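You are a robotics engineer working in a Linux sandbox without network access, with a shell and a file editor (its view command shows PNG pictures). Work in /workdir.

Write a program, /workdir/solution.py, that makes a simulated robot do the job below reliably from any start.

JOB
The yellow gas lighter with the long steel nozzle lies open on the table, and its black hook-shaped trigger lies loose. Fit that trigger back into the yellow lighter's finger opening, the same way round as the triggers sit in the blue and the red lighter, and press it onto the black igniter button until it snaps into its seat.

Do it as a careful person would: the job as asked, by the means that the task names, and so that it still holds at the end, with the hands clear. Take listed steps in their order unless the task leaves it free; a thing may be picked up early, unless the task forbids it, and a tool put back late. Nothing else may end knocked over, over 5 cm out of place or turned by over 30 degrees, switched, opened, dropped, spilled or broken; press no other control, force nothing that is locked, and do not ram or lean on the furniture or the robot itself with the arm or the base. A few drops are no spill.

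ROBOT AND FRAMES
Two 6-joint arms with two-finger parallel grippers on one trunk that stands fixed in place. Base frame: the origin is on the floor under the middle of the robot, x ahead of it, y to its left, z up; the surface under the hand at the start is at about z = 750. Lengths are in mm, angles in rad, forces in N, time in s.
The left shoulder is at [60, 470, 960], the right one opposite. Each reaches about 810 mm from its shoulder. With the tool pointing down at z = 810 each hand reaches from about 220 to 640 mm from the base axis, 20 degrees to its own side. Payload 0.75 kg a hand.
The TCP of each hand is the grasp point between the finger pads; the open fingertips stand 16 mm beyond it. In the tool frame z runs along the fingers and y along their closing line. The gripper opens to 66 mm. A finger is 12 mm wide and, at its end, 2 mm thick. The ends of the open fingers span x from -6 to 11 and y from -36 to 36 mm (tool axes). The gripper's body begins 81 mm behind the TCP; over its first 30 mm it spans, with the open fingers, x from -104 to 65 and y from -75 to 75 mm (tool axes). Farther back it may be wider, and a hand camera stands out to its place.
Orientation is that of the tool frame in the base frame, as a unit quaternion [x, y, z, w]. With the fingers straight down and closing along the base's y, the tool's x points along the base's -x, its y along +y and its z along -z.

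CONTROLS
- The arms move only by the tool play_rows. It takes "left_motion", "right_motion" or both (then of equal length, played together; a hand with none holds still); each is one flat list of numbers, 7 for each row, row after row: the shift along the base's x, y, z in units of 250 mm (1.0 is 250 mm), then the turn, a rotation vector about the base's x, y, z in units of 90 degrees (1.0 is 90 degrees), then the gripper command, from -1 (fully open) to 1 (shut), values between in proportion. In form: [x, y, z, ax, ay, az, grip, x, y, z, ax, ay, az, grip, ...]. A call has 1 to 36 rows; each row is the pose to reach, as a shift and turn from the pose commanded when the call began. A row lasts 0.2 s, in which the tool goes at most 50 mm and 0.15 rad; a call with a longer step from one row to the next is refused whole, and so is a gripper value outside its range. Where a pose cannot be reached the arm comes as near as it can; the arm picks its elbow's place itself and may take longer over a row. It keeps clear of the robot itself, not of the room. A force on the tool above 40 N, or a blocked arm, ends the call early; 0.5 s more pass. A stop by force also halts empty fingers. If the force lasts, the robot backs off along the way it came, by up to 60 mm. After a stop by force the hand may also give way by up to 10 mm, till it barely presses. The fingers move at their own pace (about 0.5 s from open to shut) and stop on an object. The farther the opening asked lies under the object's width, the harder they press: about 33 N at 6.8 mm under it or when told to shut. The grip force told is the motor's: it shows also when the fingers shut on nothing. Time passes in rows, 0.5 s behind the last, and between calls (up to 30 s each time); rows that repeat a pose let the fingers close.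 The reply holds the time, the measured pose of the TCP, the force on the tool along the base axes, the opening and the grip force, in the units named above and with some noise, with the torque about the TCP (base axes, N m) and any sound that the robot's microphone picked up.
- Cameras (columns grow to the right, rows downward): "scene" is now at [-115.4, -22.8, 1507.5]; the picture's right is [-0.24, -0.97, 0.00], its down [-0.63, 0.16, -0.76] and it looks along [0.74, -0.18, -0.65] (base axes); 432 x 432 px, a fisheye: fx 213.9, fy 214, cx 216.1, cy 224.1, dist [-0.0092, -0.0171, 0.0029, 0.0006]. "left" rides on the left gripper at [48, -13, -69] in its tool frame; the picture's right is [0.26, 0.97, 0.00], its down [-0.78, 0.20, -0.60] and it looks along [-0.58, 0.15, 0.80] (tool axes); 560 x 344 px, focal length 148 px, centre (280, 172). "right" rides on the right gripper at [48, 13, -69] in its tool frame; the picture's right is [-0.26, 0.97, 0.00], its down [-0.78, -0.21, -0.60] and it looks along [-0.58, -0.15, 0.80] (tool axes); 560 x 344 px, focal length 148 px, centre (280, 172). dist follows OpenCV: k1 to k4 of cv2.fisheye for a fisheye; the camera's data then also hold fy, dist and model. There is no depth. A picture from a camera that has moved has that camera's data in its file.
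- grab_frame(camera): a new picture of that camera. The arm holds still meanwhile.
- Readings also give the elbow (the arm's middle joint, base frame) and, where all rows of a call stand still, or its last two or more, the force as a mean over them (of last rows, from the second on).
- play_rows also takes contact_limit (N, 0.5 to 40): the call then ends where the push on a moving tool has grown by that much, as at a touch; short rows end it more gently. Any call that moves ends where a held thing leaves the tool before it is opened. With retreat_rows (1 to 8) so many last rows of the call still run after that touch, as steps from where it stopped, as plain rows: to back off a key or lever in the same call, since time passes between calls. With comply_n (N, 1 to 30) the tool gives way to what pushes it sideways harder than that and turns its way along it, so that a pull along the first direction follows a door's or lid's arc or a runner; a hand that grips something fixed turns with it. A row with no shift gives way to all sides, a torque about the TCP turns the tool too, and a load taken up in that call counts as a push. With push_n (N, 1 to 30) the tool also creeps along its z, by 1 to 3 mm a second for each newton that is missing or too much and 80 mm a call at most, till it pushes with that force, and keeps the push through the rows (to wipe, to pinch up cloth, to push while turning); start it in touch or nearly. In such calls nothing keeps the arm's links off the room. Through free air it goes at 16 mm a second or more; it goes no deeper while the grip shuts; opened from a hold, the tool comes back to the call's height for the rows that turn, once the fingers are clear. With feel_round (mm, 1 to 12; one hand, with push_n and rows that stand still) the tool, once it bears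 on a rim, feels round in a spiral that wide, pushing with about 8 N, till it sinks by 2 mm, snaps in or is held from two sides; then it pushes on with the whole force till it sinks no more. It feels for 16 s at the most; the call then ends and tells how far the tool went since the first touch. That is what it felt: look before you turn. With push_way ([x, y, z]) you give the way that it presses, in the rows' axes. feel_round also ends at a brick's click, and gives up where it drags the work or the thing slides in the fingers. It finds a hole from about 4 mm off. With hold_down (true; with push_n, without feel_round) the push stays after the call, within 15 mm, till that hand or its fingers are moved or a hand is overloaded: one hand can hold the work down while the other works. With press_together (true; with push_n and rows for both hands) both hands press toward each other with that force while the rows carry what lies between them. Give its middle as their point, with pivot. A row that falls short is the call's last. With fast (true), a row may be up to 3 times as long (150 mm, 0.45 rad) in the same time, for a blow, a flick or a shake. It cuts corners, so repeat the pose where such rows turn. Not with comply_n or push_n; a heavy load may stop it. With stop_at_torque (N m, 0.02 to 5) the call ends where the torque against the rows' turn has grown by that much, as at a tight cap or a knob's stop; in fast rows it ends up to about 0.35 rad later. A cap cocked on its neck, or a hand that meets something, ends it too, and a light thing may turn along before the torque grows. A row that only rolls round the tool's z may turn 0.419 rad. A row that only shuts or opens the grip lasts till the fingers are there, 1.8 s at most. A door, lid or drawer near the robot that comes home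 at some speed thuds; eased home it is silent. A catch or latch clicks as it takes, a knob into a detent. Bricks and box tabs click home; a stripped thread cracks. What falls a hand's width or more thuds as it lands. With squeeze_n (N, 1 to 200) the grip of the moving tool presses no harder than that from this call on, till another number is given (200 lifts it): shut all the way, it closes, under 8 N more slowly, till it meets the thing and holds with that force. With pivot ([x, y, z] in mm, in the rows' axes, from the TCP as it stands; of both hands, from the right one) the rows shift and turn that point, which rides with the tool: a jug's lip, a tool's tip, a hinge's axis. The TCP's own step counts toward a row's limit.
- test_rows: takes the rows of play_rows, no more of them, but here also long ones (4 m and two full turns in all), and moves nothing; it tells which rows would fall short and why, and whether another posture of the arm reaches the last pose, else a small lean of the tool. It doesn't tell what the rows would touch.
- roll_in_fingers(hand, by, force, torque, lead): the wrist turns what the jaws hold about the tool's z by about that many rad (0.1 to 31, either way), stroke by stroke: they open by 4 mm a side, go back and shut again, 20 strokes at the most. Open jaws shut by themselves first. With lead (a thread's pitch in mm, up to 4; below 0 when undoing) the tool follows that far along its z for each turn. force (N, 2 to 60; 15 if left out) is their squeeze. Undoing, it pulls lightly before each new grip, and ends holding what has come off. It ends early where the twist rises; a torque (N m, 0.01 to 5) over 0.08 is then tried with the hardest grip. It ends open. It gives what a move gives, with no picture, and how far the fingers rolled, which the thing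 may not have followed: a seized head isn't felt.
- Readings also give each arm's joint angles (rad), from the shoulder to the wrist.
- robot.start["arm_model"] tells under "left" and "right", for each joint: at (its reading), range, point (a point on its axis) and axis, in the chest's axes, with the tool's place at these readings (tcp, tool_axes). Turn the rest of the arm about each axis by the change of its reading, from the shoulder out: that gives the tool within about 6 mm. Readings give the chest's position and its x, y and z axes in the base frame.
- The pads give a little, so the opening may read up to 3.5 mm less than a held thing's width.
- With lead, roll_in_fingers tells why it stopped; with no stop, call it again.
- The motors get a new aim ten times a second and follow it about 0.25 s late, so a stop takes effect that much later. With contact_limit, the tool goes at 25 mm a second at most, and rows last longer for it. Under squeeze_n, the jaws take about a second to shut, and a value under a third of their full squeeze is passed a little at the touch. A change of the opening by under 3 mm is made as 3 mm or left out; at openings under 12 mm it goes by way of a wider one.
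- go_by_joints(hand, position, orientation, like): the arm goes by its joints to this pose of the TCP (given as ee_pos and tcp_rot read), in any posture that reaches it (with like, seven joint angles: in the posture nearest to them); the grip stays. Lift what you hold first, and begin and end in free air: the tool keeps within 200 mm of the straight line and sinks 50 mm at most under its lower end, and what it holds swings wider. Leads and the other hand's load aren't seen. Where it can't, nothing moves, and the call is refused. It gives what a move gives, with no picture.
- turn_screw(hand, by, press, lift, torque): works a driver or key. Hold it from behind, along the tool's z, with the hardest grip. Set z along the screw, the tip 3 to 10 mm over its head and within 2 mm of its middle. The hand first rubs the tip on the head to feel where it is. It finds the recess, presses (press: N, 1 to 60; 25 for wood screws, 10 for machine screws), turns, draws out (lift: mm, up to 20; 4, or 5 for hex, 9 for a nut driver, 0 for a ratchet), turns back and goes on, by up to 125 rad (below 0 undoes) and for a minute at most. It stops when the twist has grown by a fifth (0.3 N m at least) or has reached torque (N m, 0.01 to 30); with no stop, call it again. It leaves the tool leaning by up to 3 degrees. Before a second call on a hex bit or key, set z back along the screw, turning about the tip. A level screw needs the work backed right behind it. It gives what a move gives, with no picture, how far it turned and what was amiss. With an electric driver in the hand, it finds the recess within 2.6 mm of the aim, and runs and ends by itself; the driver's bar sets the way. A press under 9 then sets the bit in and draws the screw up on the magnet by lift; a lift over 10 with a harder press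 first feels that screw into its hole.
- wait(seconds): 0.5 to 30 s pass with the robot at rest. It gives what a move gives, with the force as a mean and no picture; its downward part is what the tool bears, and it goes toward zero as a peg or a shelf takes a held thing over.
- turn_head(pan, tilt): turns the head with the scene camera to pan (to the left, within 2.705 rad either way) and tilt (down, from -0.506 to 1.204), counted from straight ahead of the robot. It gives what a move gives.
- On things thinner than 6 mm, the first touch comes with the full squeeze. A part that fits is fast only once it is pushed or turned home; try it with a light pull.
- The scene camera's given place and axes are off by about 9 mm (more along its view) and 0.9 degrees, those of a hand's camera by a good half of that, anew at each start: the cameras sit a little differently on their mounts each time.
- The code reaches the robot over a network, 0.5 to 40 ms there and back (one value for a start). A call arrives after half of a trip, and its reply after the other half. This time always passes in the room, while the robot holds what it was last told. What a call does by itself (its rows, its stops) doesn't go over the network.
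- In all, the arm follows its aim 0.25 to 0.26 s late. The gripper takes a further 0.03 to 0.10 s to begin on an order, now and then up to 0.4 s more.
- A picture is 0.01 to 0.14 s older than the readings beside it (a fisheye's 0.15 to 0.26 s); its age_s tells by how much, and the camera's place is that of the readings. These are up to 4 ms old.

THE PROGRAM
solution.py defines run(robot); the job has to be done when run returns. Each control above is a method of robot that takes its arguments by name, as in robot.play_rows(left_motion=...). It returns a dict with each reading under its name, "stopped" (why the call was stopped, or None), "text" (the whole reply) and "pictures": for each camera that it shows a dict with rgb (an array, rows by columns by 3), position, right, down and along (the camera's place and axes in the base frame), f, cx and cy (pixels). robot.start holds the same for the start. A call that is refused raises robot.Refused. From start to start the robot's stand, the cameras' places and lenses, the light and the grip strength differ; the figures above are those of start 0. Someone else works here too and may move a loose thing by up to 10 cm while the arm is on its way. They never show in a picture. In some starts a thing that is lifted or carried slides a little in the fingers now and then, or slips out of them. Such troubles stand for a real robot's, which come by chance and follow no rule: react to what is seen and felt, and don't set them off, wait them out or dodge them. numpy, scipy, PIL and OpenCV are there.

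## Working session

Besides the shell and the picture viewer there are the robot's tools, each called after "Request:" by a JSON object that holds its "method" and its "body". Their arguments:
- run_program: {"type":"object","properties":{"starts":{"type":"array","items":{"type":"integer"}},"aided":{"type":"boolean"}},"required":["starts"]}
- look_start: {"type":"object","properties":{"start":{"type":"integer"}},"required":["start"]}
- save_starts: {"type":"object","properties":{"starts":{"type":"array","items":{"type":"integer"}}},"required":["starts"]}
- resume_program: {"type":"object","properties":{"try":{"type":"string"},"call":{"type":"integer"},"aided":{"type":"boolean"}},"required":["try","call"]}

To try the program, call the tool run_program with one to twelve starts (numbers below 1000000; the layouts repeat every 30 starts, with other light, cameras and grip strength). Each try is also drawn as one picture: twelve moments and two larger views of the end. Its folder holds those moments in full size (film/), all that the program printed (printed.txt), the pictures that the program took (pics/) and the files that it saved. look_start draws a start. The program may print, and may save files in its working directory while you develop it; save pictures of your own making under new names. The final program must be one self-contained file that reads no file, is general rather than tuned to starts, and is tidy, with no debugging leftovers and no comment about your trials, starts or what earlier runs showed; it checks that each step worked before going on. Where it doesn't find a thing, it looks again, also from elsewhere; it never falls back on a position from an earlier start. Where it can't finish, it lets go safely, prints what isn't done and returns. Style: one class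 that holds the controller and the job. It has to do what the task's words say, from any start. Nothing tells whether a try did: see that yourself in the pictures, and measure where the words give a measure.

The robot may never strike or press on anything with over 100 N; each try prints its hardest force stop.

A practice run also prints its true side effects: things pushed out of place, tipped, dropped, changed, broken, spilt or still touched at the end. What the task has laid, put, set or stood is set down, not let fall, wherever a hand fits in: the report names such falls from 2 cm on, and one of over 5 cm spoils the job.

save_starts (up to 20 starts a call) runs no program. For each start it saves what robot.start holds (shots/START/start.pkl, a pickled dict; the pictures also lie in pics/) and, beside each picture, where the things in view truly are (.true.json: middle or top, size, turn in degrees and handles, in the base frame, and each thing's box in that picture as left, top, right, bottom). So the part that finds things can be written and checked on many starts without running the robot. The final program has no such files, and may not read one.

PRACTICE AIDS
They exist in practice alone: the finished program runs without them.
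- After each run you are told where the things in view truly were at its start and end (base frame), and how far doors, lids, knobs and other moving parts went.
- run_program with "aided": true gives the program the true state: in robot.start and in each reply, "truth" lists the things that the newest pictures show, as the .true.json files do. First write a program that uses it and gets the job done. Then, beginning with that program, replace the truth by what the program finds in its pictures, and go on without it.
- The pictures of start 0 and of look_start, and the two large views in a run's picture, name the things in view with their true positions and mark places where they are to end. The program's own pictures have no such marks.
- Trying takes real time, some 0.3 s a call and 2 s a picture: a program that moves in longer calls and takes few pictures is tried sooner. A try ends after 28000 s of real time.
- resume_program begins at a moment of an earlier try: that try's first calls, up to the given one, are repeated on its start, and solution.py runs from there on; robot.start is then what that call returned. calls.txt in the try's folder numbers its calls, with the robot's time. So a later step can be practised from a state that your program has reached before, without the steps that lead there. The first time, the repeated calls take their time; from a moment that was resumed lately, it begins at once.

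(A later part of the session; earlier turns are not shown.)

View /workdir/v/a.png

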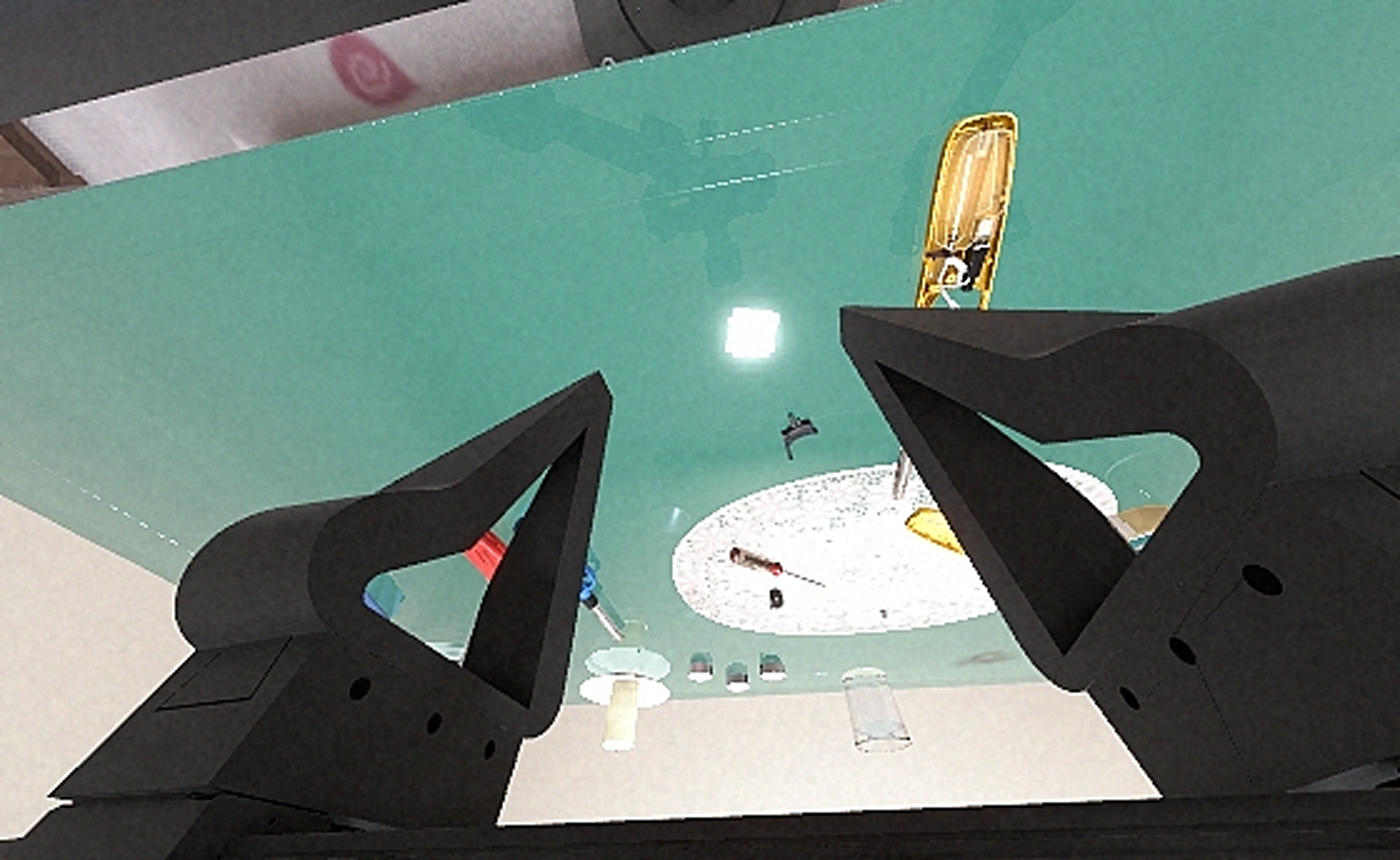

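View /workdir/v/b.png

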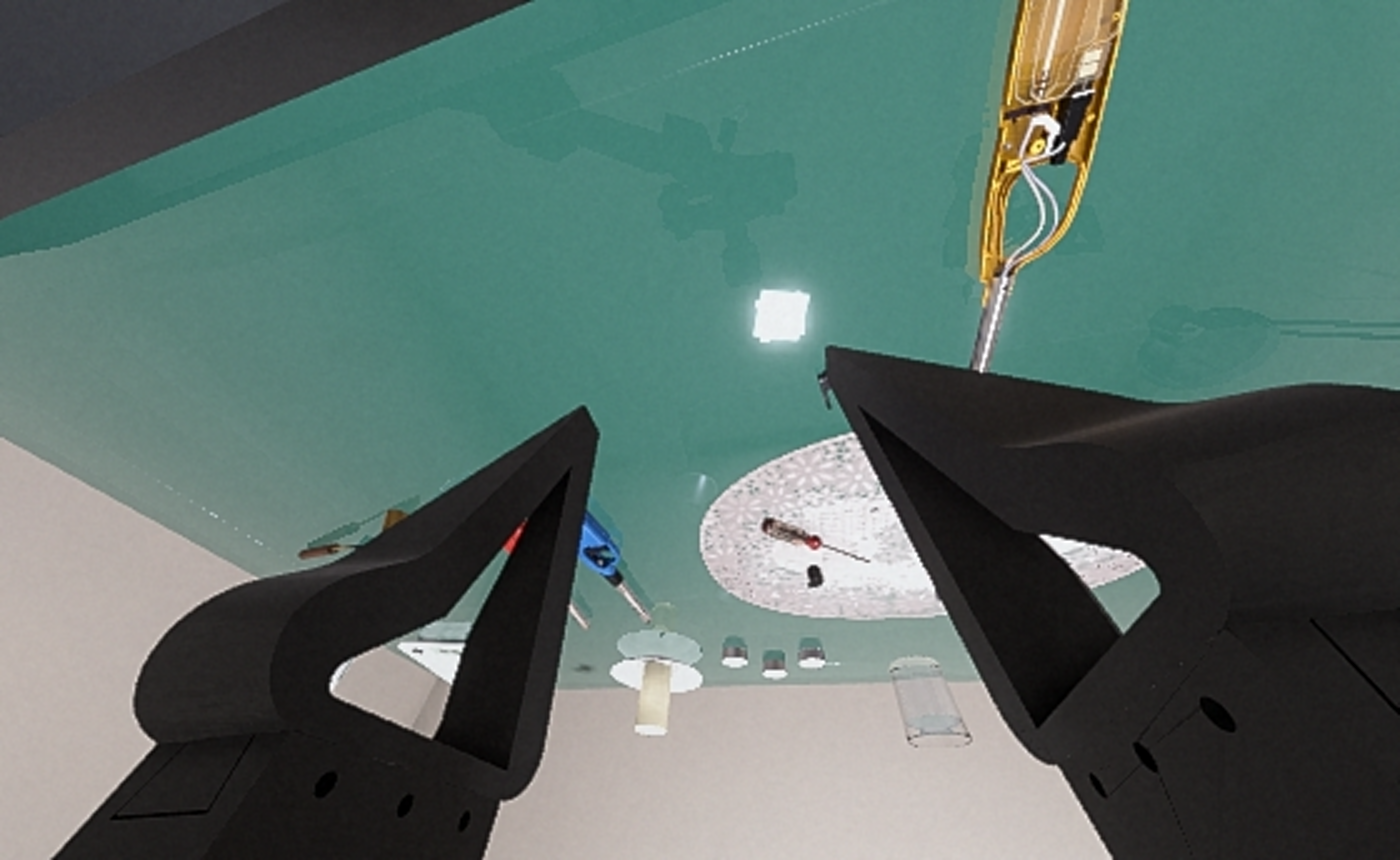

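```bash
cd /workdir && cat > lib.py <<'E'
import numpy as np, cv2, pickle, json
from scipy.spatial.transform import Rotation as Rot
DOWN = np.array([[-1.,0,0],[0,1,0],[0,0,-1]])
def Rz(d): return Rot.from_euler('z',d,degrees=True).as_matrix()
def Ry(d): return Rot.from_euler('y',d,degrees=True).as_matrix()
def Rx(d): return Rot.from_euler('x',d,degrees=True).as_matrix()
class Ctl:
    def __init__(s, robot):
        s.r=robot; s.last=robot.start; s.grip={'left':-1.,'right':-1.}; s.n=0; s.log=[]
    def pos(s,h): return np.array(s.last[h+'_ee_pos'],float)
    def rot(s,h): return Rot.from_quat(s.last[h+'_tcp_rot']).as_matrix()
    def force(s,h): return np.array(s.last[h+'_ft_force'],float)
    def upd(s,r):
        s.last={**s.last,**r}
        return r
    def rel(s,h,dp,dr=np.zeros(3),grip=None,step=40.,hold=0,n=None,**kw):
        if grip is not None: s.grip[h]=grip
        dp=np.array(dp,float); dr=np.array(dr,float)
        if n is None: n=int(max(1,np.ceil(np.linalg.norm(dp)/step),np.ceil(np.linalg.norm(dr)/0.13)))
        rows=[]
        for i in list(range(1,n+1))+[n]*hold:
            rows+=list(dp*i/n/250)+list(dr*i/n/(np.pi/2))+[s.grip[h]]
        return s.upd(s.r.play_rows(**{h+'_motion':[float(x) for x in rows]},**kw))
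    def goto(s,h,p,R,it=1,**kw):
        for k in range(it):
            dp=np.array(p,float)-s.pos(h); dr=Rot.from_matrix(R@s.rot(h).T).as_rotvec()
            r=s.rel(h,dp,dr,**kw)
            print('goto',h,np.round(p,1),'->',s.pos(h),'rot err',np.round(np.degrees(Rot.from_matrix(R@s.rot(h).T).as_rotvec()),2),'F',s.force(h),r['stopped'])
        return r
    def shot(s,cam,tag=''):
        r=s.upd(s.r.grab_frame(camera=cam))
        s.n+=1
        pickle.dump(r,open(f'shot_{s.n:02d}_{cam}_{tag}.pkl','wb'))
        return r
    def truth(s,name,near=None):
        L=[t for t in s.last['truth'] if t['name']==name] if isinstance(s.last['truth'],list) else [t for t in s.last['truth']['things'] if t['name']==name]
        return L
E
cat > e1.py <<'E'
def run(robot):
    c=Ctl(robot)
    print(type(robot.start['truth']))
    print(robot.start['truth'])
    L=np.array([381.,105,757]); T=np.array([435.,13,754])
    r=c.goto('right',[420,-200,950],DOWN)
    print(r['text']); print(r.keys(), r['pictures'].keys())
    c.goto('left',[390,115,850],DOWN,it=2); c.shot('left','L1')
    c.goto('left',[375,115,800],DOWN,it=2); c.shot('left','L2')
    c.goto('left',[375,115,790],DOWN,it=1); c.shot('left','L2b')
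    c.goto('left',[375,115,800],Ry(-30)@DOWN,it=2); c.shot('left','L3')
    c.goto('left',[375,115,795],Ry(-40)@DOWN,it=2); c.shot('left','L3b')
    c.goto('left',[375,115,830],DOWN,it=1)
    c.goto('left',[350,100,800],Rz(-90)@DOWN,it=2); c.shot('left','L4')
    c.goto('left',[350,80,795],Rz(-90)@Ry(-35)@DOWN,it=2); c.shot('left','L5')
    c.goto('left',[350,250,900],DOWN,it=1)
    c.goto('right',[460,5,850],DOWN,it=1)
    c.goto('right',[460,5,790],DOWN,it=2); c.shot('right','T1')
    c.goto('right',[470,5,785],Ry(-35)@DOWN,it=2); c.shot('right','T2')
    c.goto('right',[460,5,850],DOWN,it=1)
    c.goto('right',[435,50,785],Rz(90)@Ry(-35)@DOWN,it=2); c.shot('right','T3')
    c.goto('right',[350,130,800],Rz(90)@Ry(-35)@DOWN,it=2); c.shot('right','L6')
    c.goto('right',[460,5,850],DOWN,it=1)
    c.goto('right',[620,-250,850],DOWN,it=1)
    c.goto('right',[620,-250,800],Ry(-30)@DOWN,it=2); c.shot('right','B1')
    c.goto('right',[620,-250,900],DOWN,it=1)
E
cat lib.py e1.py > solution.py
```

```text
(no output)
```

Request:
{"method": "run_program", "body": {"starts": [6], "aided": true}}

```text
start 6: the program ran to its end; ended at 44 s after 43 calls; force stops 0; side effects: none; picture: runs/004_start6/film.png
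truly, at the start (base frame, mm): yellow lighter igniter button middle [327.0, 111.0, 759.0], slid to -0.0 (shut 0.0, open 4.0); yellow lighter flame lever middle [307.0, 88.0, 759.0], turned to 0.0 degrees (shut -14.0, open 14.0); yellow lighter gas lever middle [316.0, 101.0, 761.0], slid to -0.0 (shut 0.0, open 4.0); gas lighter middle [381.0, 105.0, 757.0], turned 0.0 degrees; gas hose middle [348.0, 105.0, 756.0]; lighter trigger middle [435.0, 13.0, 754.0], turned -90.0 degrees; ignition wire middle [355.0, 108.0, 761.0]; tape roll middle [622.0, 345.0, 763.0], turned -70.0 degrees; lighter cover middle [598.0, 184.0, 755.0], turned 58.0 degrees; tweezers middle [555.0, 476.0, 754.0], turned -8.0 degrees; small screwdriver middle [625.0, -7.0, 758.0], turned 51.0 degrees; tweezer arm middle [550.0, 481.0, 754.0], turned to -0.0 degrees (shut 0.0, open 4.0); lighter cover middle [575.0, -243.0, 764.0], turned 3.0 degrees; pliers middle [548.0, 562.0, 758.0], turned -22.0 degrees; gas lighter middle [631.0, -240.0, 757.0], turned 3.0 degrees; tape tile middle [685.0, 425.0, 751.0], turned -82.0 degrees
truly, at the end (base frame, mm): yellow lighter igniter button middle [330.0, 110.0, 759.0], slid to -0.0 (shut 0.0, open 4.0); lighter collar middle [647.0, -246.0, 759.0], turned 5.0 degrees; lighter trigger middle [598.0, -239.0, 759.0], turned -90.0 degrees; gas lighter middle [631.0, -240.0, 757.0], turned 3.0 degrees; lighter cover middle [575.0, -243.0, 764.0], turned 3.0 degrees; lighter trigger middle [608.0, -315.0, 759.0], turned -90.0 degrees; lighter cover middle [585.0, -317.0, 764.0], turned -4.0 degrees; gas lighter middle [642.0, -320.0, 757.0], turned -4.0 degrees; lighter collar middle [656.0, -328.0, 759.0], turned -2.0 degrees; yellow lighter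 gas lever middle [316.0, 104.0, 761.0], slid to -0.0 (shut 0.0, open 4.0); ignition wire middle [355.0, 98.0, 761.0]; gas hose middle [347.0, 97.0, 756.0]; gas lighter middle [379.0, 87.0, 757.0], turned -19.0 degrees; yellow lighter flame lever middle [303.0, 95.0, 759.0], turned to 0.0 degrees (shut -14.0, open 14.0); can cap middle [750.0, -430.0, 911.0], turned 110.0 degrees; butane can middle [750.0, -430.0, 828.0], turned 110.0 degrees
truly, parts that move: yellow lighter igniter button slides from 0 (shut) to 4 (open) mm: -0 at the start, -0 to -0 on the way, -0 at the end; yellow lighter flame lever turns from -14 (shut) to 14 (open) degrees: 0 at the start, 0 to 0 on the way, 0 at the end; yellow lighter gas lever slides from 0 (shut) to 4 (open) mm: -0 at the start, -0 to -0 on the way, -0 at the end; tweezer arm turns from 0 (shut) to 4 (open) degrees: -0 at the start, -0 to -0 on the way, -0 at the end
9 119.5 786.8] rot err [-1.53 -0.82 -0.05] F [  7.4 -13.   -7.8] None
goto left [375 115 800] -> [375.3 114.4 799.1] rot err [-0.23  0.27  0.41] F [ 5.9 -8.8 -9.4] None
goto left [375 115 795] -> [376.8 110.5 806.9] rot err [1.48 0.39 0.29] F [ 4.8 -6.1  0.3] None
goto left [375 115 795] -> [375.9 113.9 800.9] rot err [0.61 0.71 0.34] F [ 2.2 -3.   5. ] None
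goto left [375 115 830] -> [370.3 118.2 826.5] rot err [-0.92  0.34 -0.11] F [-12.3  12.5   1.3] None
goto left [350 100 800] -> [351.3 100.4 800.3] rot err [-0.73 -1.38 -0.4 ] F [-7.9  9.8  2.3] None
goto left [350 100 800] -> [350.9  98.  796.6] rot err [-0.08 -0.41  0.16] F [ 6.7 -7.6  1.9] None
goto left [350  80 795] -> [345.8  81.2 786.8] rot err [-0.97 -0.39  0.38] F [  9.1 -10.2  -6.1] None
goto left [350  80 795] -> [349.9  81.4 791. ] rot err [-0.26 -0.33 -0.49] F [ 6.6 -6.6 -8.8] None
goto left [350 250 900] -> [350.4 246.9 904.4] rot err [-2.75  0.11  1.26] F [ -1.4  -0.3 -10.3] None
goto right [460   5 850] -> [454.6 -16.6 867.7] rot err [-1.03  1.26  0.11] F [-5.9 -8.1  1. ] None
goto right [460   5 790] -> [454.2 -14.2 850.4] rot err [-0.92  1.15  0.  ] F [3.4 2.9 4.5] None
goto right [460   5 790] -> [453.8 -13.7 840.3] rot err [-0.46  0.8   0.  ] F [-11.6 -14.4   0.5] None
goto right [470   5 785] -> [466.5   3.6 771.3] rot err [ 1.01 -0.81 -0.16] F [ 9.  14.3 -3.2] None
goto right [470   5 785] -> [466.8   2.5 772. ] rot err [ 1.05 -0.45 -0.27] F [12.1 20.9 -9.9] None
goto right [460   5 850] -> [467.2   9.  850. ] rot err [-1.38 11.82  0.8 ] F [-2.3 -2.8  2.6] None
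goto right [435  50 785] -> [433.2  48.1 785.3] rot err [ 0.36 -1.05 -0.16] F [-16.1 -15.8   5.1] None
goto right [435  50 785] -> [434.8  49.6 784.8] rot err [ 0.2  -0.7  -0.22] F [-14.2 -16.2   4.7] None
goto right [350 130 800] -> [350.1 125.9 799.6] rot err [ 0.03  0.1  -0.05] F [-11.4 -19.3   4.9] None
goto right [350 130 800] -> [352.1 131.7 800.2] rot err [-0.23  0.46  0.15] F [-13.1 -23.4   3.6] None
goto right [460   5 850] -> [433.4  38.1 837.4] rot err [ -5.42   6.69 -20.53] F [-1.6 -1.9  3.2] None
goto right [ 620 -250  850] -> [ 615.4 -248.1  837.7] rot err [ 0.   -0.57  0.57] F [11.1  4.5 -1.9] None
goto right [ 620 -250  800] -> [ 617.6 -256.5  790. ] rot err [ 1.2  -1.76 -0.04] F [18.3  9.2 -8.1] None
goto right [ 620 -250  800] -> [ 621.5 -250.3  800.6] rot err [-0.08  0.13 -0.14] F [12.8  5.6 -7.4] None
goto right [ 620 -250  900] -> [ 624.1 -244.4  904.6] rot err [-0.92  5.96  0.34] F [4.6 2.7 0.9] None
```

View /workdir/runs/004_start6/film.png

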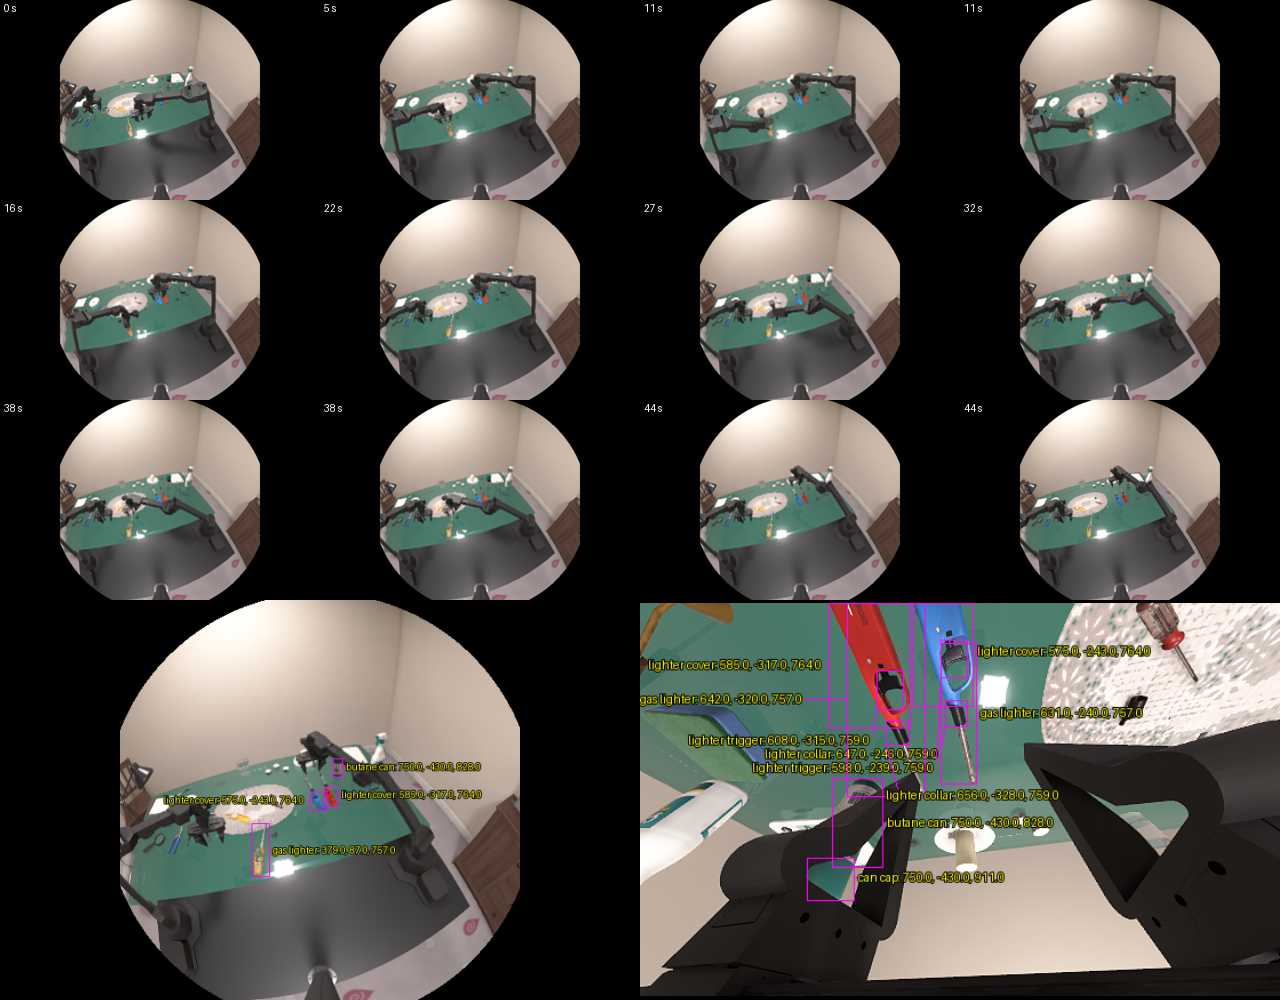

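```bash
cd /workdir/runs/004_start6 && ls . pics film; cat calls.txt; cut -c1-300 printed.txt | head -50
```

```text
.:
calls.txt
film
film.png
pics
printed.txt
shot_01_left_L1.pkl
shot_02_left_L2.pkl
shot_03_left_L2b.pkl
shot_04_left_L3.pkl
shot_05_left_L3b.pkl
shot_06_left_L4.pkl
shot_07_left_L5.pkl
shot_08_right_T1.pkl
shot_09_right_T2.pkl
shot_10_right_T3.pkl
shot_11_right_L6.pkl
shot_12_right_B1.pkl
solution.py

film:
00_0s.png
01_5s.png
02_11s.png
03_11s.png
04_16s.png
05_22s.png
06_27s.png
07_32s.png
08_38s.png
09_38s.png
10_44s.png
11_44s.png

pics:
000_left.json
000_left.png
000_right.json
000_right.png
000_scene.json
000_scene.png
004_left.json
004_left.png
008_left.json
008_left.png
010_left.json
010_left.png
013_left.json
013_left.png
017_left.json
017_left.png
022_left.json
022_left.png
025_left.json
025_left.png
031_right.json
031_right.png
035_right.json
035_right.png
040_right.json
040_right.png
043_right.json
043_right.png
049_right.json
049_right.png
1 1.8 s play_rows
2 3.6 s play_rows
3 4.3 s play_rows
4 4.3 s grab_frame
5 5.3 s play_rows
6 6.0 s play_rows
7 6.0 s grab_frame
8 6.7 s play_rows
9 6.7 s grab_frame
10 8.2 s play_rows
11 9.0 s play_rows
12 9.0 s grab_frame
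13 9.9 s play_rows
14 10.6 s play_rows
15 10.6 s grab_frame
16 12.3 s play_rows
17 15.6 s play_rows
18 16.4 s play_rows
19 16.4 s grab_frame
20 17.9 s play_rows
21 18.6 s play_rows
22 18.6 s grab_frame
23 21.7 s play_rows
24 23.7 s play_rows
25 24.6 s play_rows
26 25.5 s play_rows
27 25.5 s grab_frame
28 27.1 s play_rows
29 27.8 s play_rows
30 27.8 s grab_frame
31 29.4 s play_rows
32 32.5 s play_rows
33 33.2 s play_rows
34 33.2 s grab_frame
35 34.3 s play_rows
36 35.0 s play_rows
37 35.0 s grab_frame
38 37.8 s play_rows
39 40.2 s play_rows
40 41.7 s play_rows
41 42.4 s play_rows
42 42.4 s grab_frame
43 43.9 s play_rows
<class 'list'>
[{'name': 'yellow lighter igniter button', 'centre': [327.0, 111.0, 759.0], 'moves': 'slides', 'axis': [-1.0, 0.0, 0.0], 'now': -0.0, 'shut_open': [0.0, 4.0]}, {'name': 'yellow lighter flame lever', 'centre': [307.0, 88.0, 759.0], 'moves': 'turns', 'axis': [1.0, 0.0, 0.0], 'pivot': [307.0, 97.0, 759
goto right [ 420 -200  950] -> [ 418.9 -199.5  939.3] rot err [ 0.8  -1.72 -0.11] F [ 1.   0.5 -8.6] None
time_s: 1.8
left_ee_pos: [383.0, 292.6, 1012.8]
left_tcp_rot: [0.0, 1.0, 0.003, -0.004]
left_ft_force: [-0.9, 1.6, -0.8]
left_ft_torque: [-0.12, 0.03, -0.03]
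left_grip_width: 66.0
left_grip_force: 0.0
left_joint angles: [0.503, 0.047, 0.0, 1.67, 0.0, 1.435, 0.501]
left_elbow: [124.9, 433.9, 1257.2]
right_ee_pos: [418.9, -199.5, 939.3]
right_tcp_rot: [-0.001, 1.0, -0.007, -0.015]
right_ft_force: [1.0, 0.5, -8.6]
right_ft_torque: [0.1, -0.31, 0.01]
right_grip_width: 66.0
right_grip_force: 0.0
right_joint angles: [0.642, 0.379, 0.0, 1.456, 0.007, 1.34, 0.639]
right_elbow: [192.9, -370.0, 1217.0]
right joints allow a turn about the tool's z of: [2.269, -3.665]
chest position: [-0.1, -0.0, 960.0]
chest axes: [[1.0, 0.0, 0.0], [0.0, 1.0, 0.0], [0.0, 0.0, 1.0]]
head pan, tilt: [-0.323, 0.836]
dict_keys(['stopped', 'text', 'time_s', 'left_ee_pos', 'left_tcp_rot', 'left_ft_force', 'left_ft_torque', 'left_grip_width', 'left_grip_force', 'left_joint angles', 'left_elbow', 'right_ee_pos', 'right_tcp_rot', 'right_ft_force', 'right_ft_torque', 'right_grip_width', 'right_grip_force', 'right_join
goto left [390 115 850] -> [386.5 121.6 851.1] rot err [-0.34  0.   -0.11] F [-11.2  11.7   1.2] None
goto left [390 115 850] -> [391.  112.5 848.8] rot err [0.   0.34 0.  ] F [-12.4  14.1   0.1] None
goto left [375 115 800] -> [377.9 111.5 804.5] rot err [0.34 0.34 0.  ] F [ 3.2 -3.3  5.7] None
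goto left [375 115 800] -> [373.5 113.9 798. ] rot err [0.34 0.   0.  ] F [ 3.1 -5.   4.6] None
goto left [375 115 790] -> [372.6 117.1 788.7] rot err [-0.34 -0.69 -0.11] F [-8.7  9.8  3. ] None
goto left [375 115 800] -> [376.9 119.5 786.8] rot err [-1.53 -0.82 -0.05] F [  7.4 -13.   -7.8] None
goto left [375 115 800] -> [375.3 114.4 799.1] rot err [-0.23  0.27  0.41] F [ 5.9 -8.8 -9.4] None
goto left [375 115 795] -> [376.8 110.5 806.9] rot err [1.48 0.39 0.29] F [ 4.8 -6.1  0.3] None
goto left [375 115 795] -> [375.9 113.9 800.9] rot err [0.61 0.71 0.34] F [ 2.2 -3.   5. ] None
goto left [375 115 830] -> [370.3 118.2 826.5] rot err [-0.92  0.34 -0.11] F [-12.3  12.5   1.3] None
goto left [350 100 800] -> [351.3 100.4 800.3] rot err [-0.73 -1.38 -0.4 ] F [-7.9  9.8  2.3] None
goto left [350 100 800] -> [350.9  98.  796.6] rot err [-0.08 -0.41  0.16] F [ 6.7 -7.6  1.9] None
goto left [350  80 795] -> [345.8  81.2 786.8] rot err [-0.97 -0.39  0.38] F [  9.1 -10.2  -6.1] None
goto left [350  80 795] -> [349.9  81.4 791. ] rot err [-0.26 -0.33 -0.49] F [ 6.6 -6.6 -8.8] None
goto left [350 250 900] -> [350.4 246.9 904.4] rot err [-2.75  0.11  1.26] F [ -1.4  -0.3 -10.3] None
goto right [460   5 850] -> [454.6 -16.6 867.7] rot err [-1.03  1.26  0.11] F [-5.9 -8.1  1. ] None
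goto right [460   5 790] -> [454.2 -14.2 850.4] rot err [-0.92  1.15  0.  ] F [3.4 2.9 4.5] None
goto right [460   5 790] -> [453.8 -13.7 840.3] rot err [-0.46  0.8   0.  ] F [-11.6 -14.4   0.5] None
goto right [470   5 785] -> [466.5   3.6 771.3] rot err [ 1.01 -0.81 -0.16] F [ 9.  14.3 -3.2] None
goto right [470   5 785] -> [466.8   2.5 772. ] rot err [ 1.05 -0.45 -0.27] F [12.1 20.9 -9.9] None
goto right [460   5 850] -> [467.2   9.  850. ] rot err [-1.38 11.82  0.8 ] F [-2.3 -2.8  2.6] None
goto right [435  50 785] -> [433.2  48.1 785.3] rot err [ 0.36 -1.05 -0.16] F [-16.1 -15.8   5.1] None
goto right [435  50 785] -> [434.8  49.6 784.8] rot err [ 0.2  -0.7  -0.22] F [-14.2 -16.2   4.7] None
goto right [350 130 800] -> [350.1 125.9 799.6] rot err [ 0.03  0.1  -0.05] F [-11.4 -19.3   4.9] None
goto right [350 130 800] -> [352.1 131.7 800.2] rot err [-0.23  0.46  0.15] F [-13.1 -23.4   3.6] None
```

```bash
cd /workdir && cat > show.py <<'E'
import sys,pickle,cv2,glob,numpy as np
def load(p):
    r=pickle.load(open(p,'rb')); cam=list(r['pictures'])[0]
    return r,r['pictures'][cam]
if __name__=='__main__':
    out=sys.argv[1]; s=float(sys.argv[2]); ims=[]
    for p in sys.argv[3:]:
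        r,pic=load(p)
        im=cv2.resize(pic['rgb'][:,:,::-1],None,fx=s,fy=s,interpolation=cv2.INTER_CUBIC)
        cv2.putText(im,p.split('/')[-1],(5,20),0,0.6,(0,255,255),1)
        ims.append(im)
    k=2 if len(ims)>1 else 1
    while len(ims)%k: ims.append(ims[0]*0)
    cv2.imwrite(out,np.vstack([np.hstack(ims[i:i+k]) for i in range(0,len(ims),k)]))
E
R=runs/004_start6; python3 show.py v/a.png 1.6 $R/shot_0[1-6]*; python3 show.py v/b.png 1.6 $R/shot_0[7-9]* $R/shot_1*; python3 - <<'E'
import pickle,glob
for p in sorted(glob.glob('runs/004_start6/shot*')):
    r=pickle.load(open(p,'rb'))
    print(p,[(t['centre'],t['yaw']) for t in r['truth'] if t['name']=='gas lighter' and t['centre'][1]>0],[(t['centre'],t['yaw']) for t in r['truth'] if t['name']=='lighter trigger' and t['centre'][1]>-100])
E
```

```text
runs/004_start6/shot_01_left_L1.pkl [([381.0, 105.0, 757.0], 0.0)] [([435.0, 13.0, 754.0], -90.0)]
runs/004_start6/shot_02_left_L2.pkl [([381.0, 105.0, 757.0], 0.0)] [([435.0, 13.0, 754.0], -90.0)]
runs/004_start6/shot_03_left_L2b.pkl [([381.0, 105.0, 757.0], 0.0)] [([435.0, 13.0, 754.0], -90.0)]
runs/004_start6/shot_04_left_L3.pkl [([381.0, 104.0, 757.0], 0.0)] [([435.0, 13.0, 754.0], -90.0)]
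runs/004_start6/shot_05_left_L3b.pkl [([381.0, 104.0, 757.0], 0.0)] [([435.0, 13.0, 754.0], -90.0)]
runs/004_start6/shot_06_left_L4.pkl [([381.0, 104.0, 757.0], 0.0)] [([435.0, 13.0, 754.0], -90.0)]
runs/004_start6/shot_07_left_L5.pkl [([378.0, 84.0, 757.0], -22.0)] [([435.0, 13.0, 754.0], -90.0)]
runs/004_start6/shot_08_right_T1.pkl [([378.0, 84.0, 757.0], -22.0)] [([435.0, 13.0, 754.0], -90.0)]
runs/004_start6/shot_09_right_T2.pkl [([379.0, 87.0, 757.0], -19.0)] [([435.0, 13.0, 754.0], -90.0)]
runs/004_start6/shot_10_right_T3.pkl [([379.0, 87.0, 757.0], -19.0)] [([435.0, 13.0, 754.0], -90.0)]
runs/004_start6/shot_11_right_L6.pkl [([379.0, 87.0, 757.0], -19.0)] []
runs/004_start6/shot_12_right_B1.pkl [([379.0, 87.0, 757.0], -19.0)] []
```

View /workdir/v/a.png

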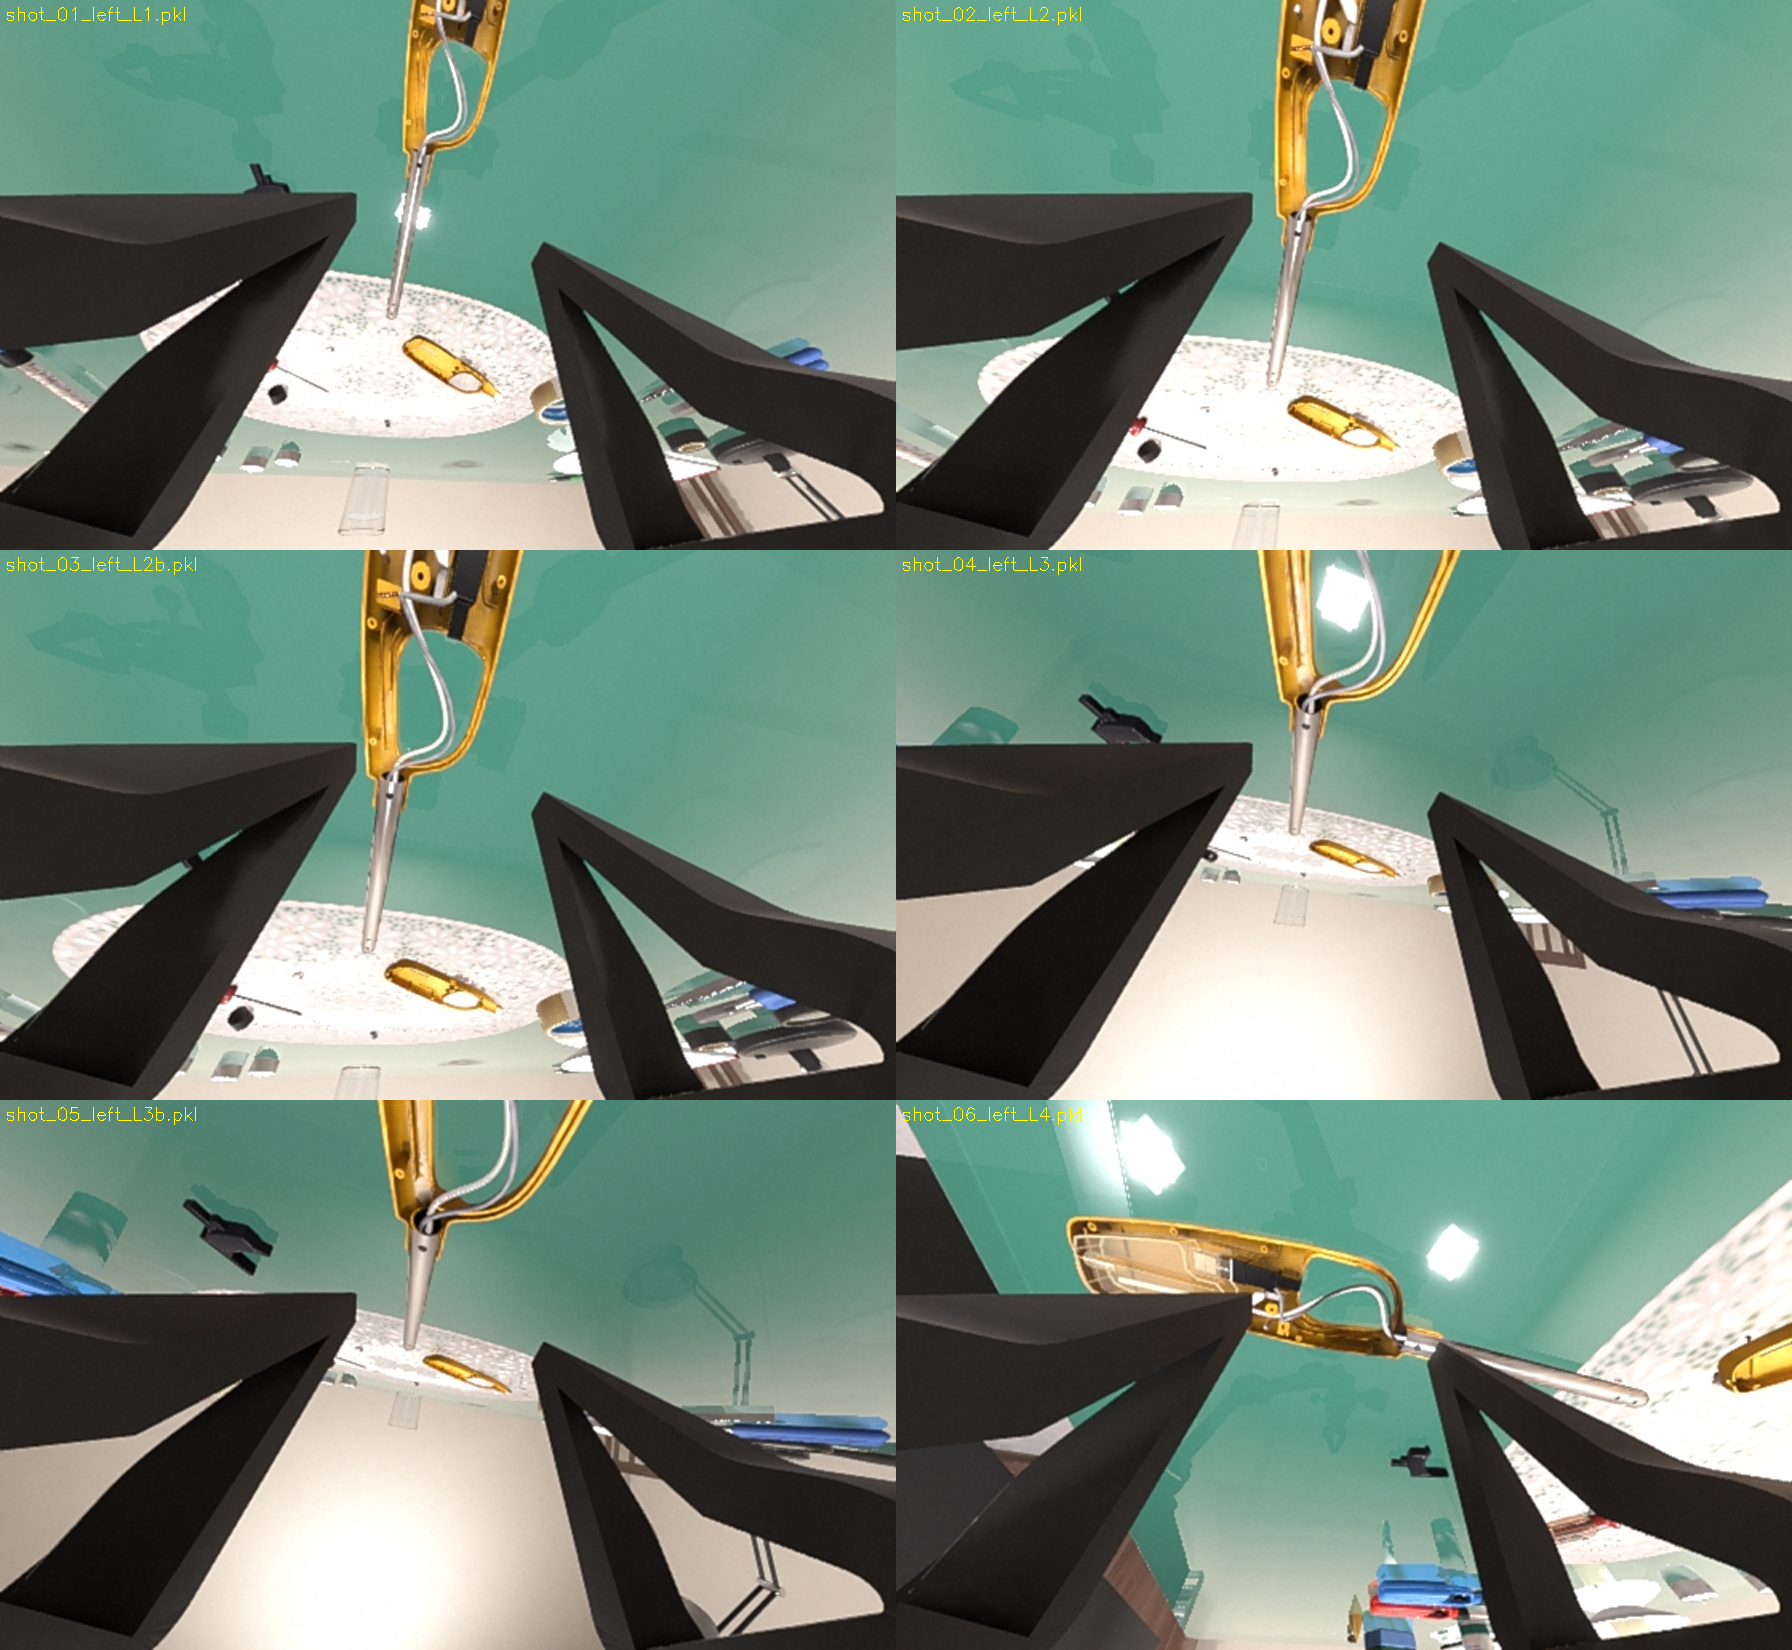

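View /workdir/v/b.png

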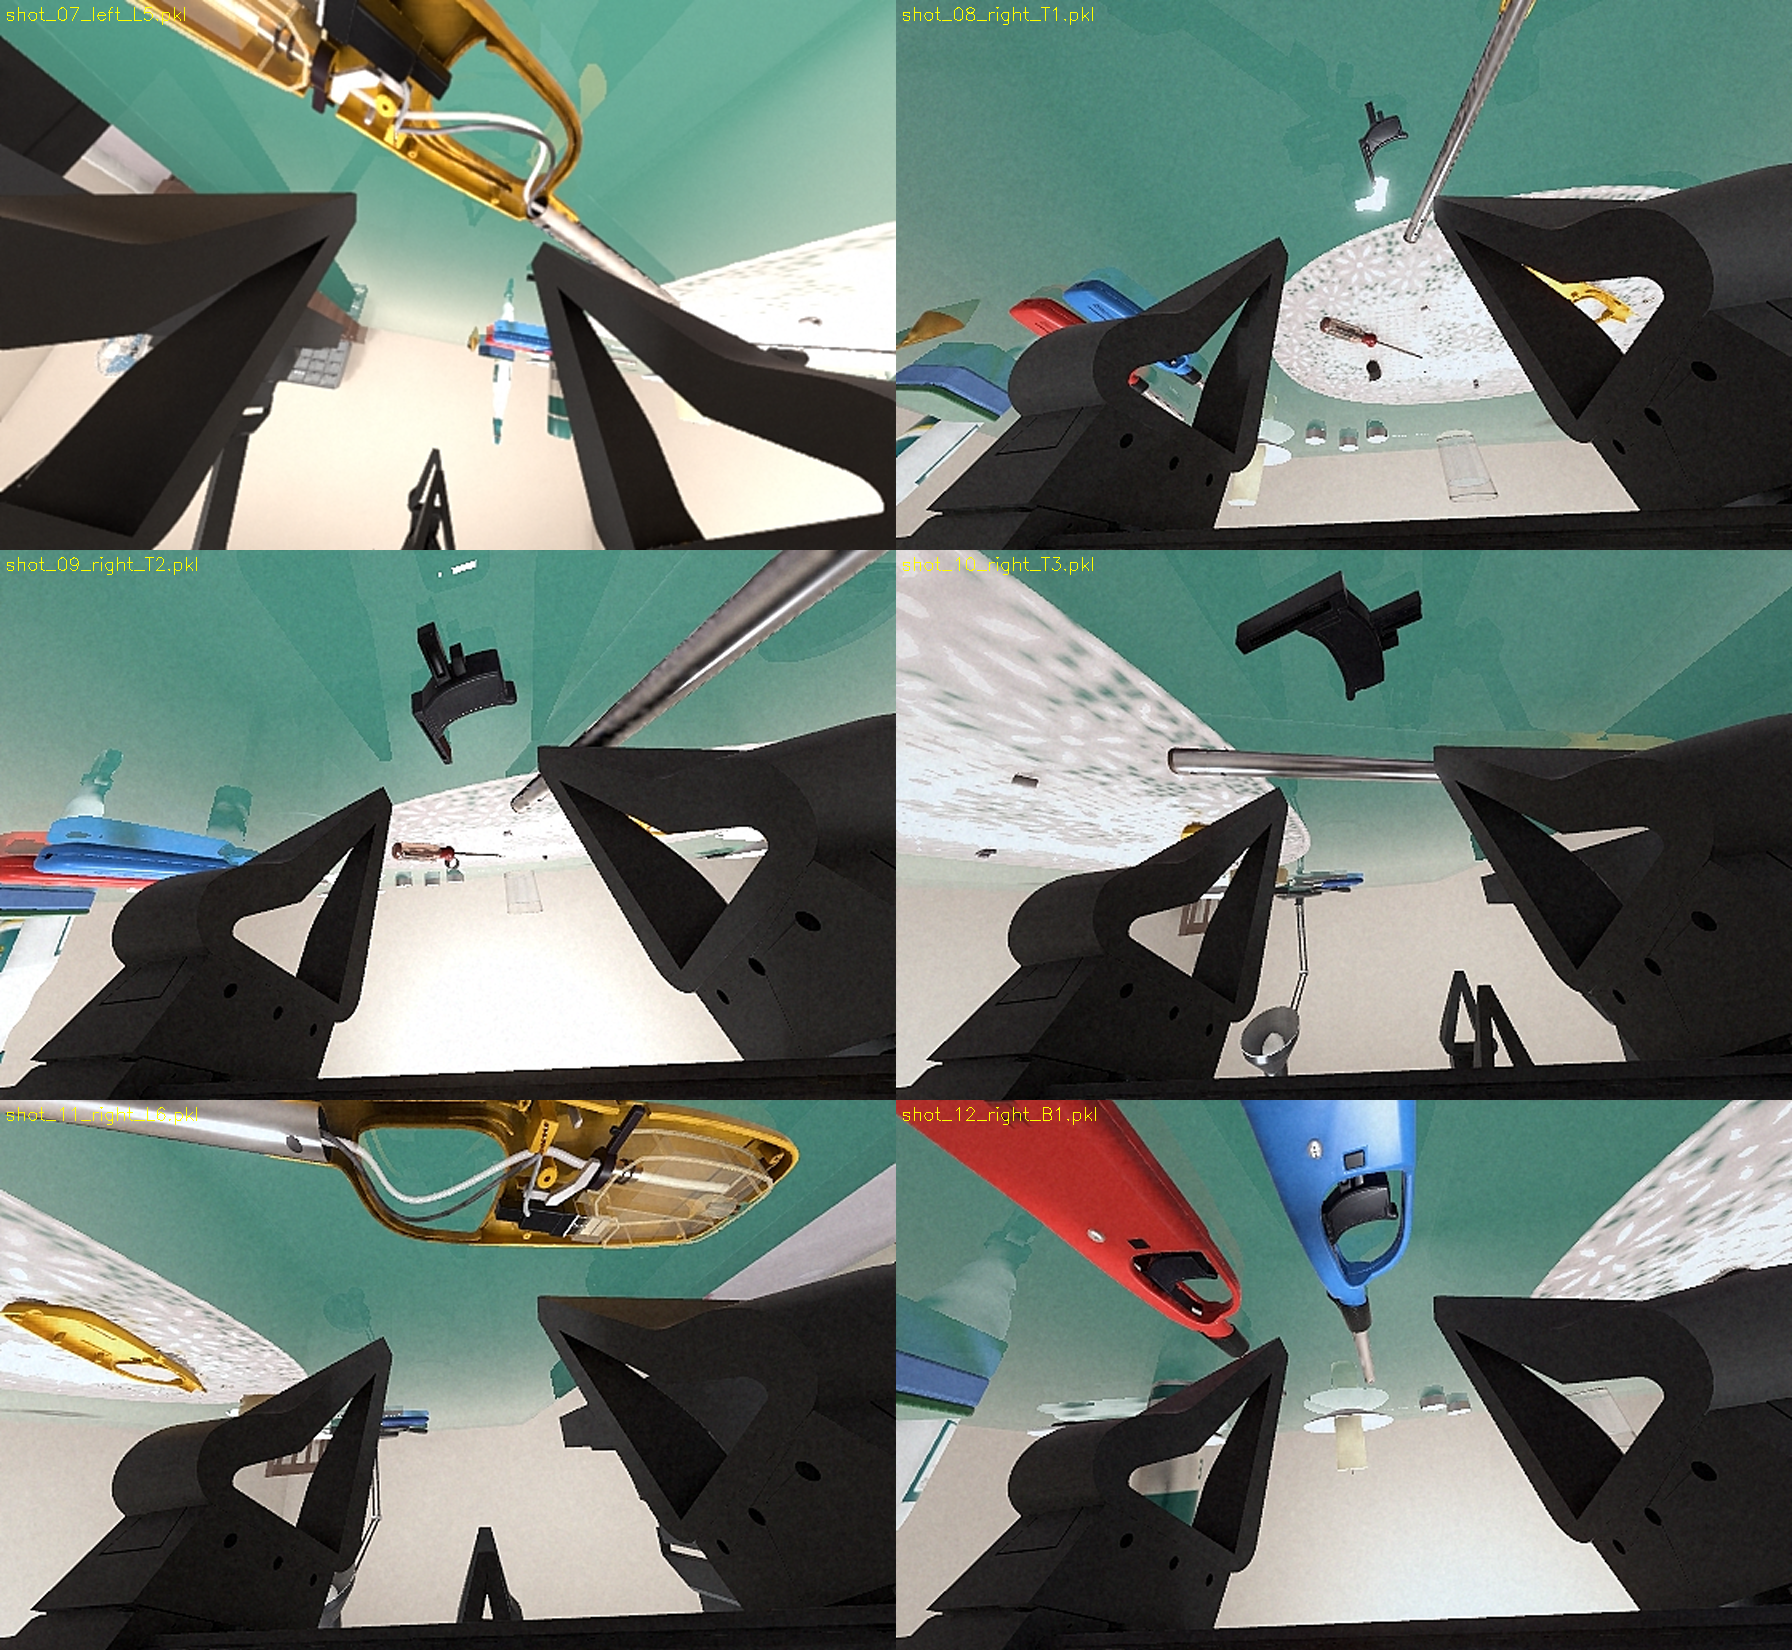

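```bash
cd /workdir && cat > zoom.py <<'E'
import sys,pickle,cv2,numpy as np
from show import load
def zoom(p,x0,y0,x1,y1,s,gamma=1.0):
    r,pic=load(p); im=pic['rgb'][y0:y1,x0:x1,::-1]
    im=(255*(im/255.)**gamma).astype(np.uint8)
    return cv2.resize(im,None,fx=s,fy=s,interpolation=cv2.INTER_CUBIC)
def tile(ims,k,out):
    h=max(i.shape[0] for i in ims); w=max(i.shape[1] for i in ims)
    P=[np.pad(i,((0,h-i.shape[0]),(0,w-i.shape[1]),(0,0))) for i in ims]
    while len(P)%k: P.append(P[0]*0)
    cv2.imwrite(out,np.vstack([np.hstack(P[i:i+k]) for i in range(0,len(P),k)]))
E
python3 - <<'E'
from zoom import *
import glob
R=sorted(glob.glob('runs/004_start6/shot*'))
for p in R[0],R[8]:
    r,pic=load(p); print({k:v for k,v in pic.items() if k!='rgb'}, r['left_ee_pos'],r['right_ee_pos'])
tile([zoom(R[8],240,35,340,145,6,.55),zoom(R[9],200,5,340,105,5,.55),zoom(R[11],240,10,340,130,5.5,.6),zoom(R[6],170,0,310,110,6,.7)],2,'v/a.png')
import pickle
for s in range(30):
    d=pickle.load(open(f'shots/{s}/start.pkl','rb'))['pictures']
    print(s,[(c,d[c]['f'],d[c]['rgb'].shape[:2],d[c].get('model')) for c in d])
E
```

```text
Traceback (most recent call last):
  File "<stdin>", line 5, in <module>
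KeyError: 'left_ee_pos'
```

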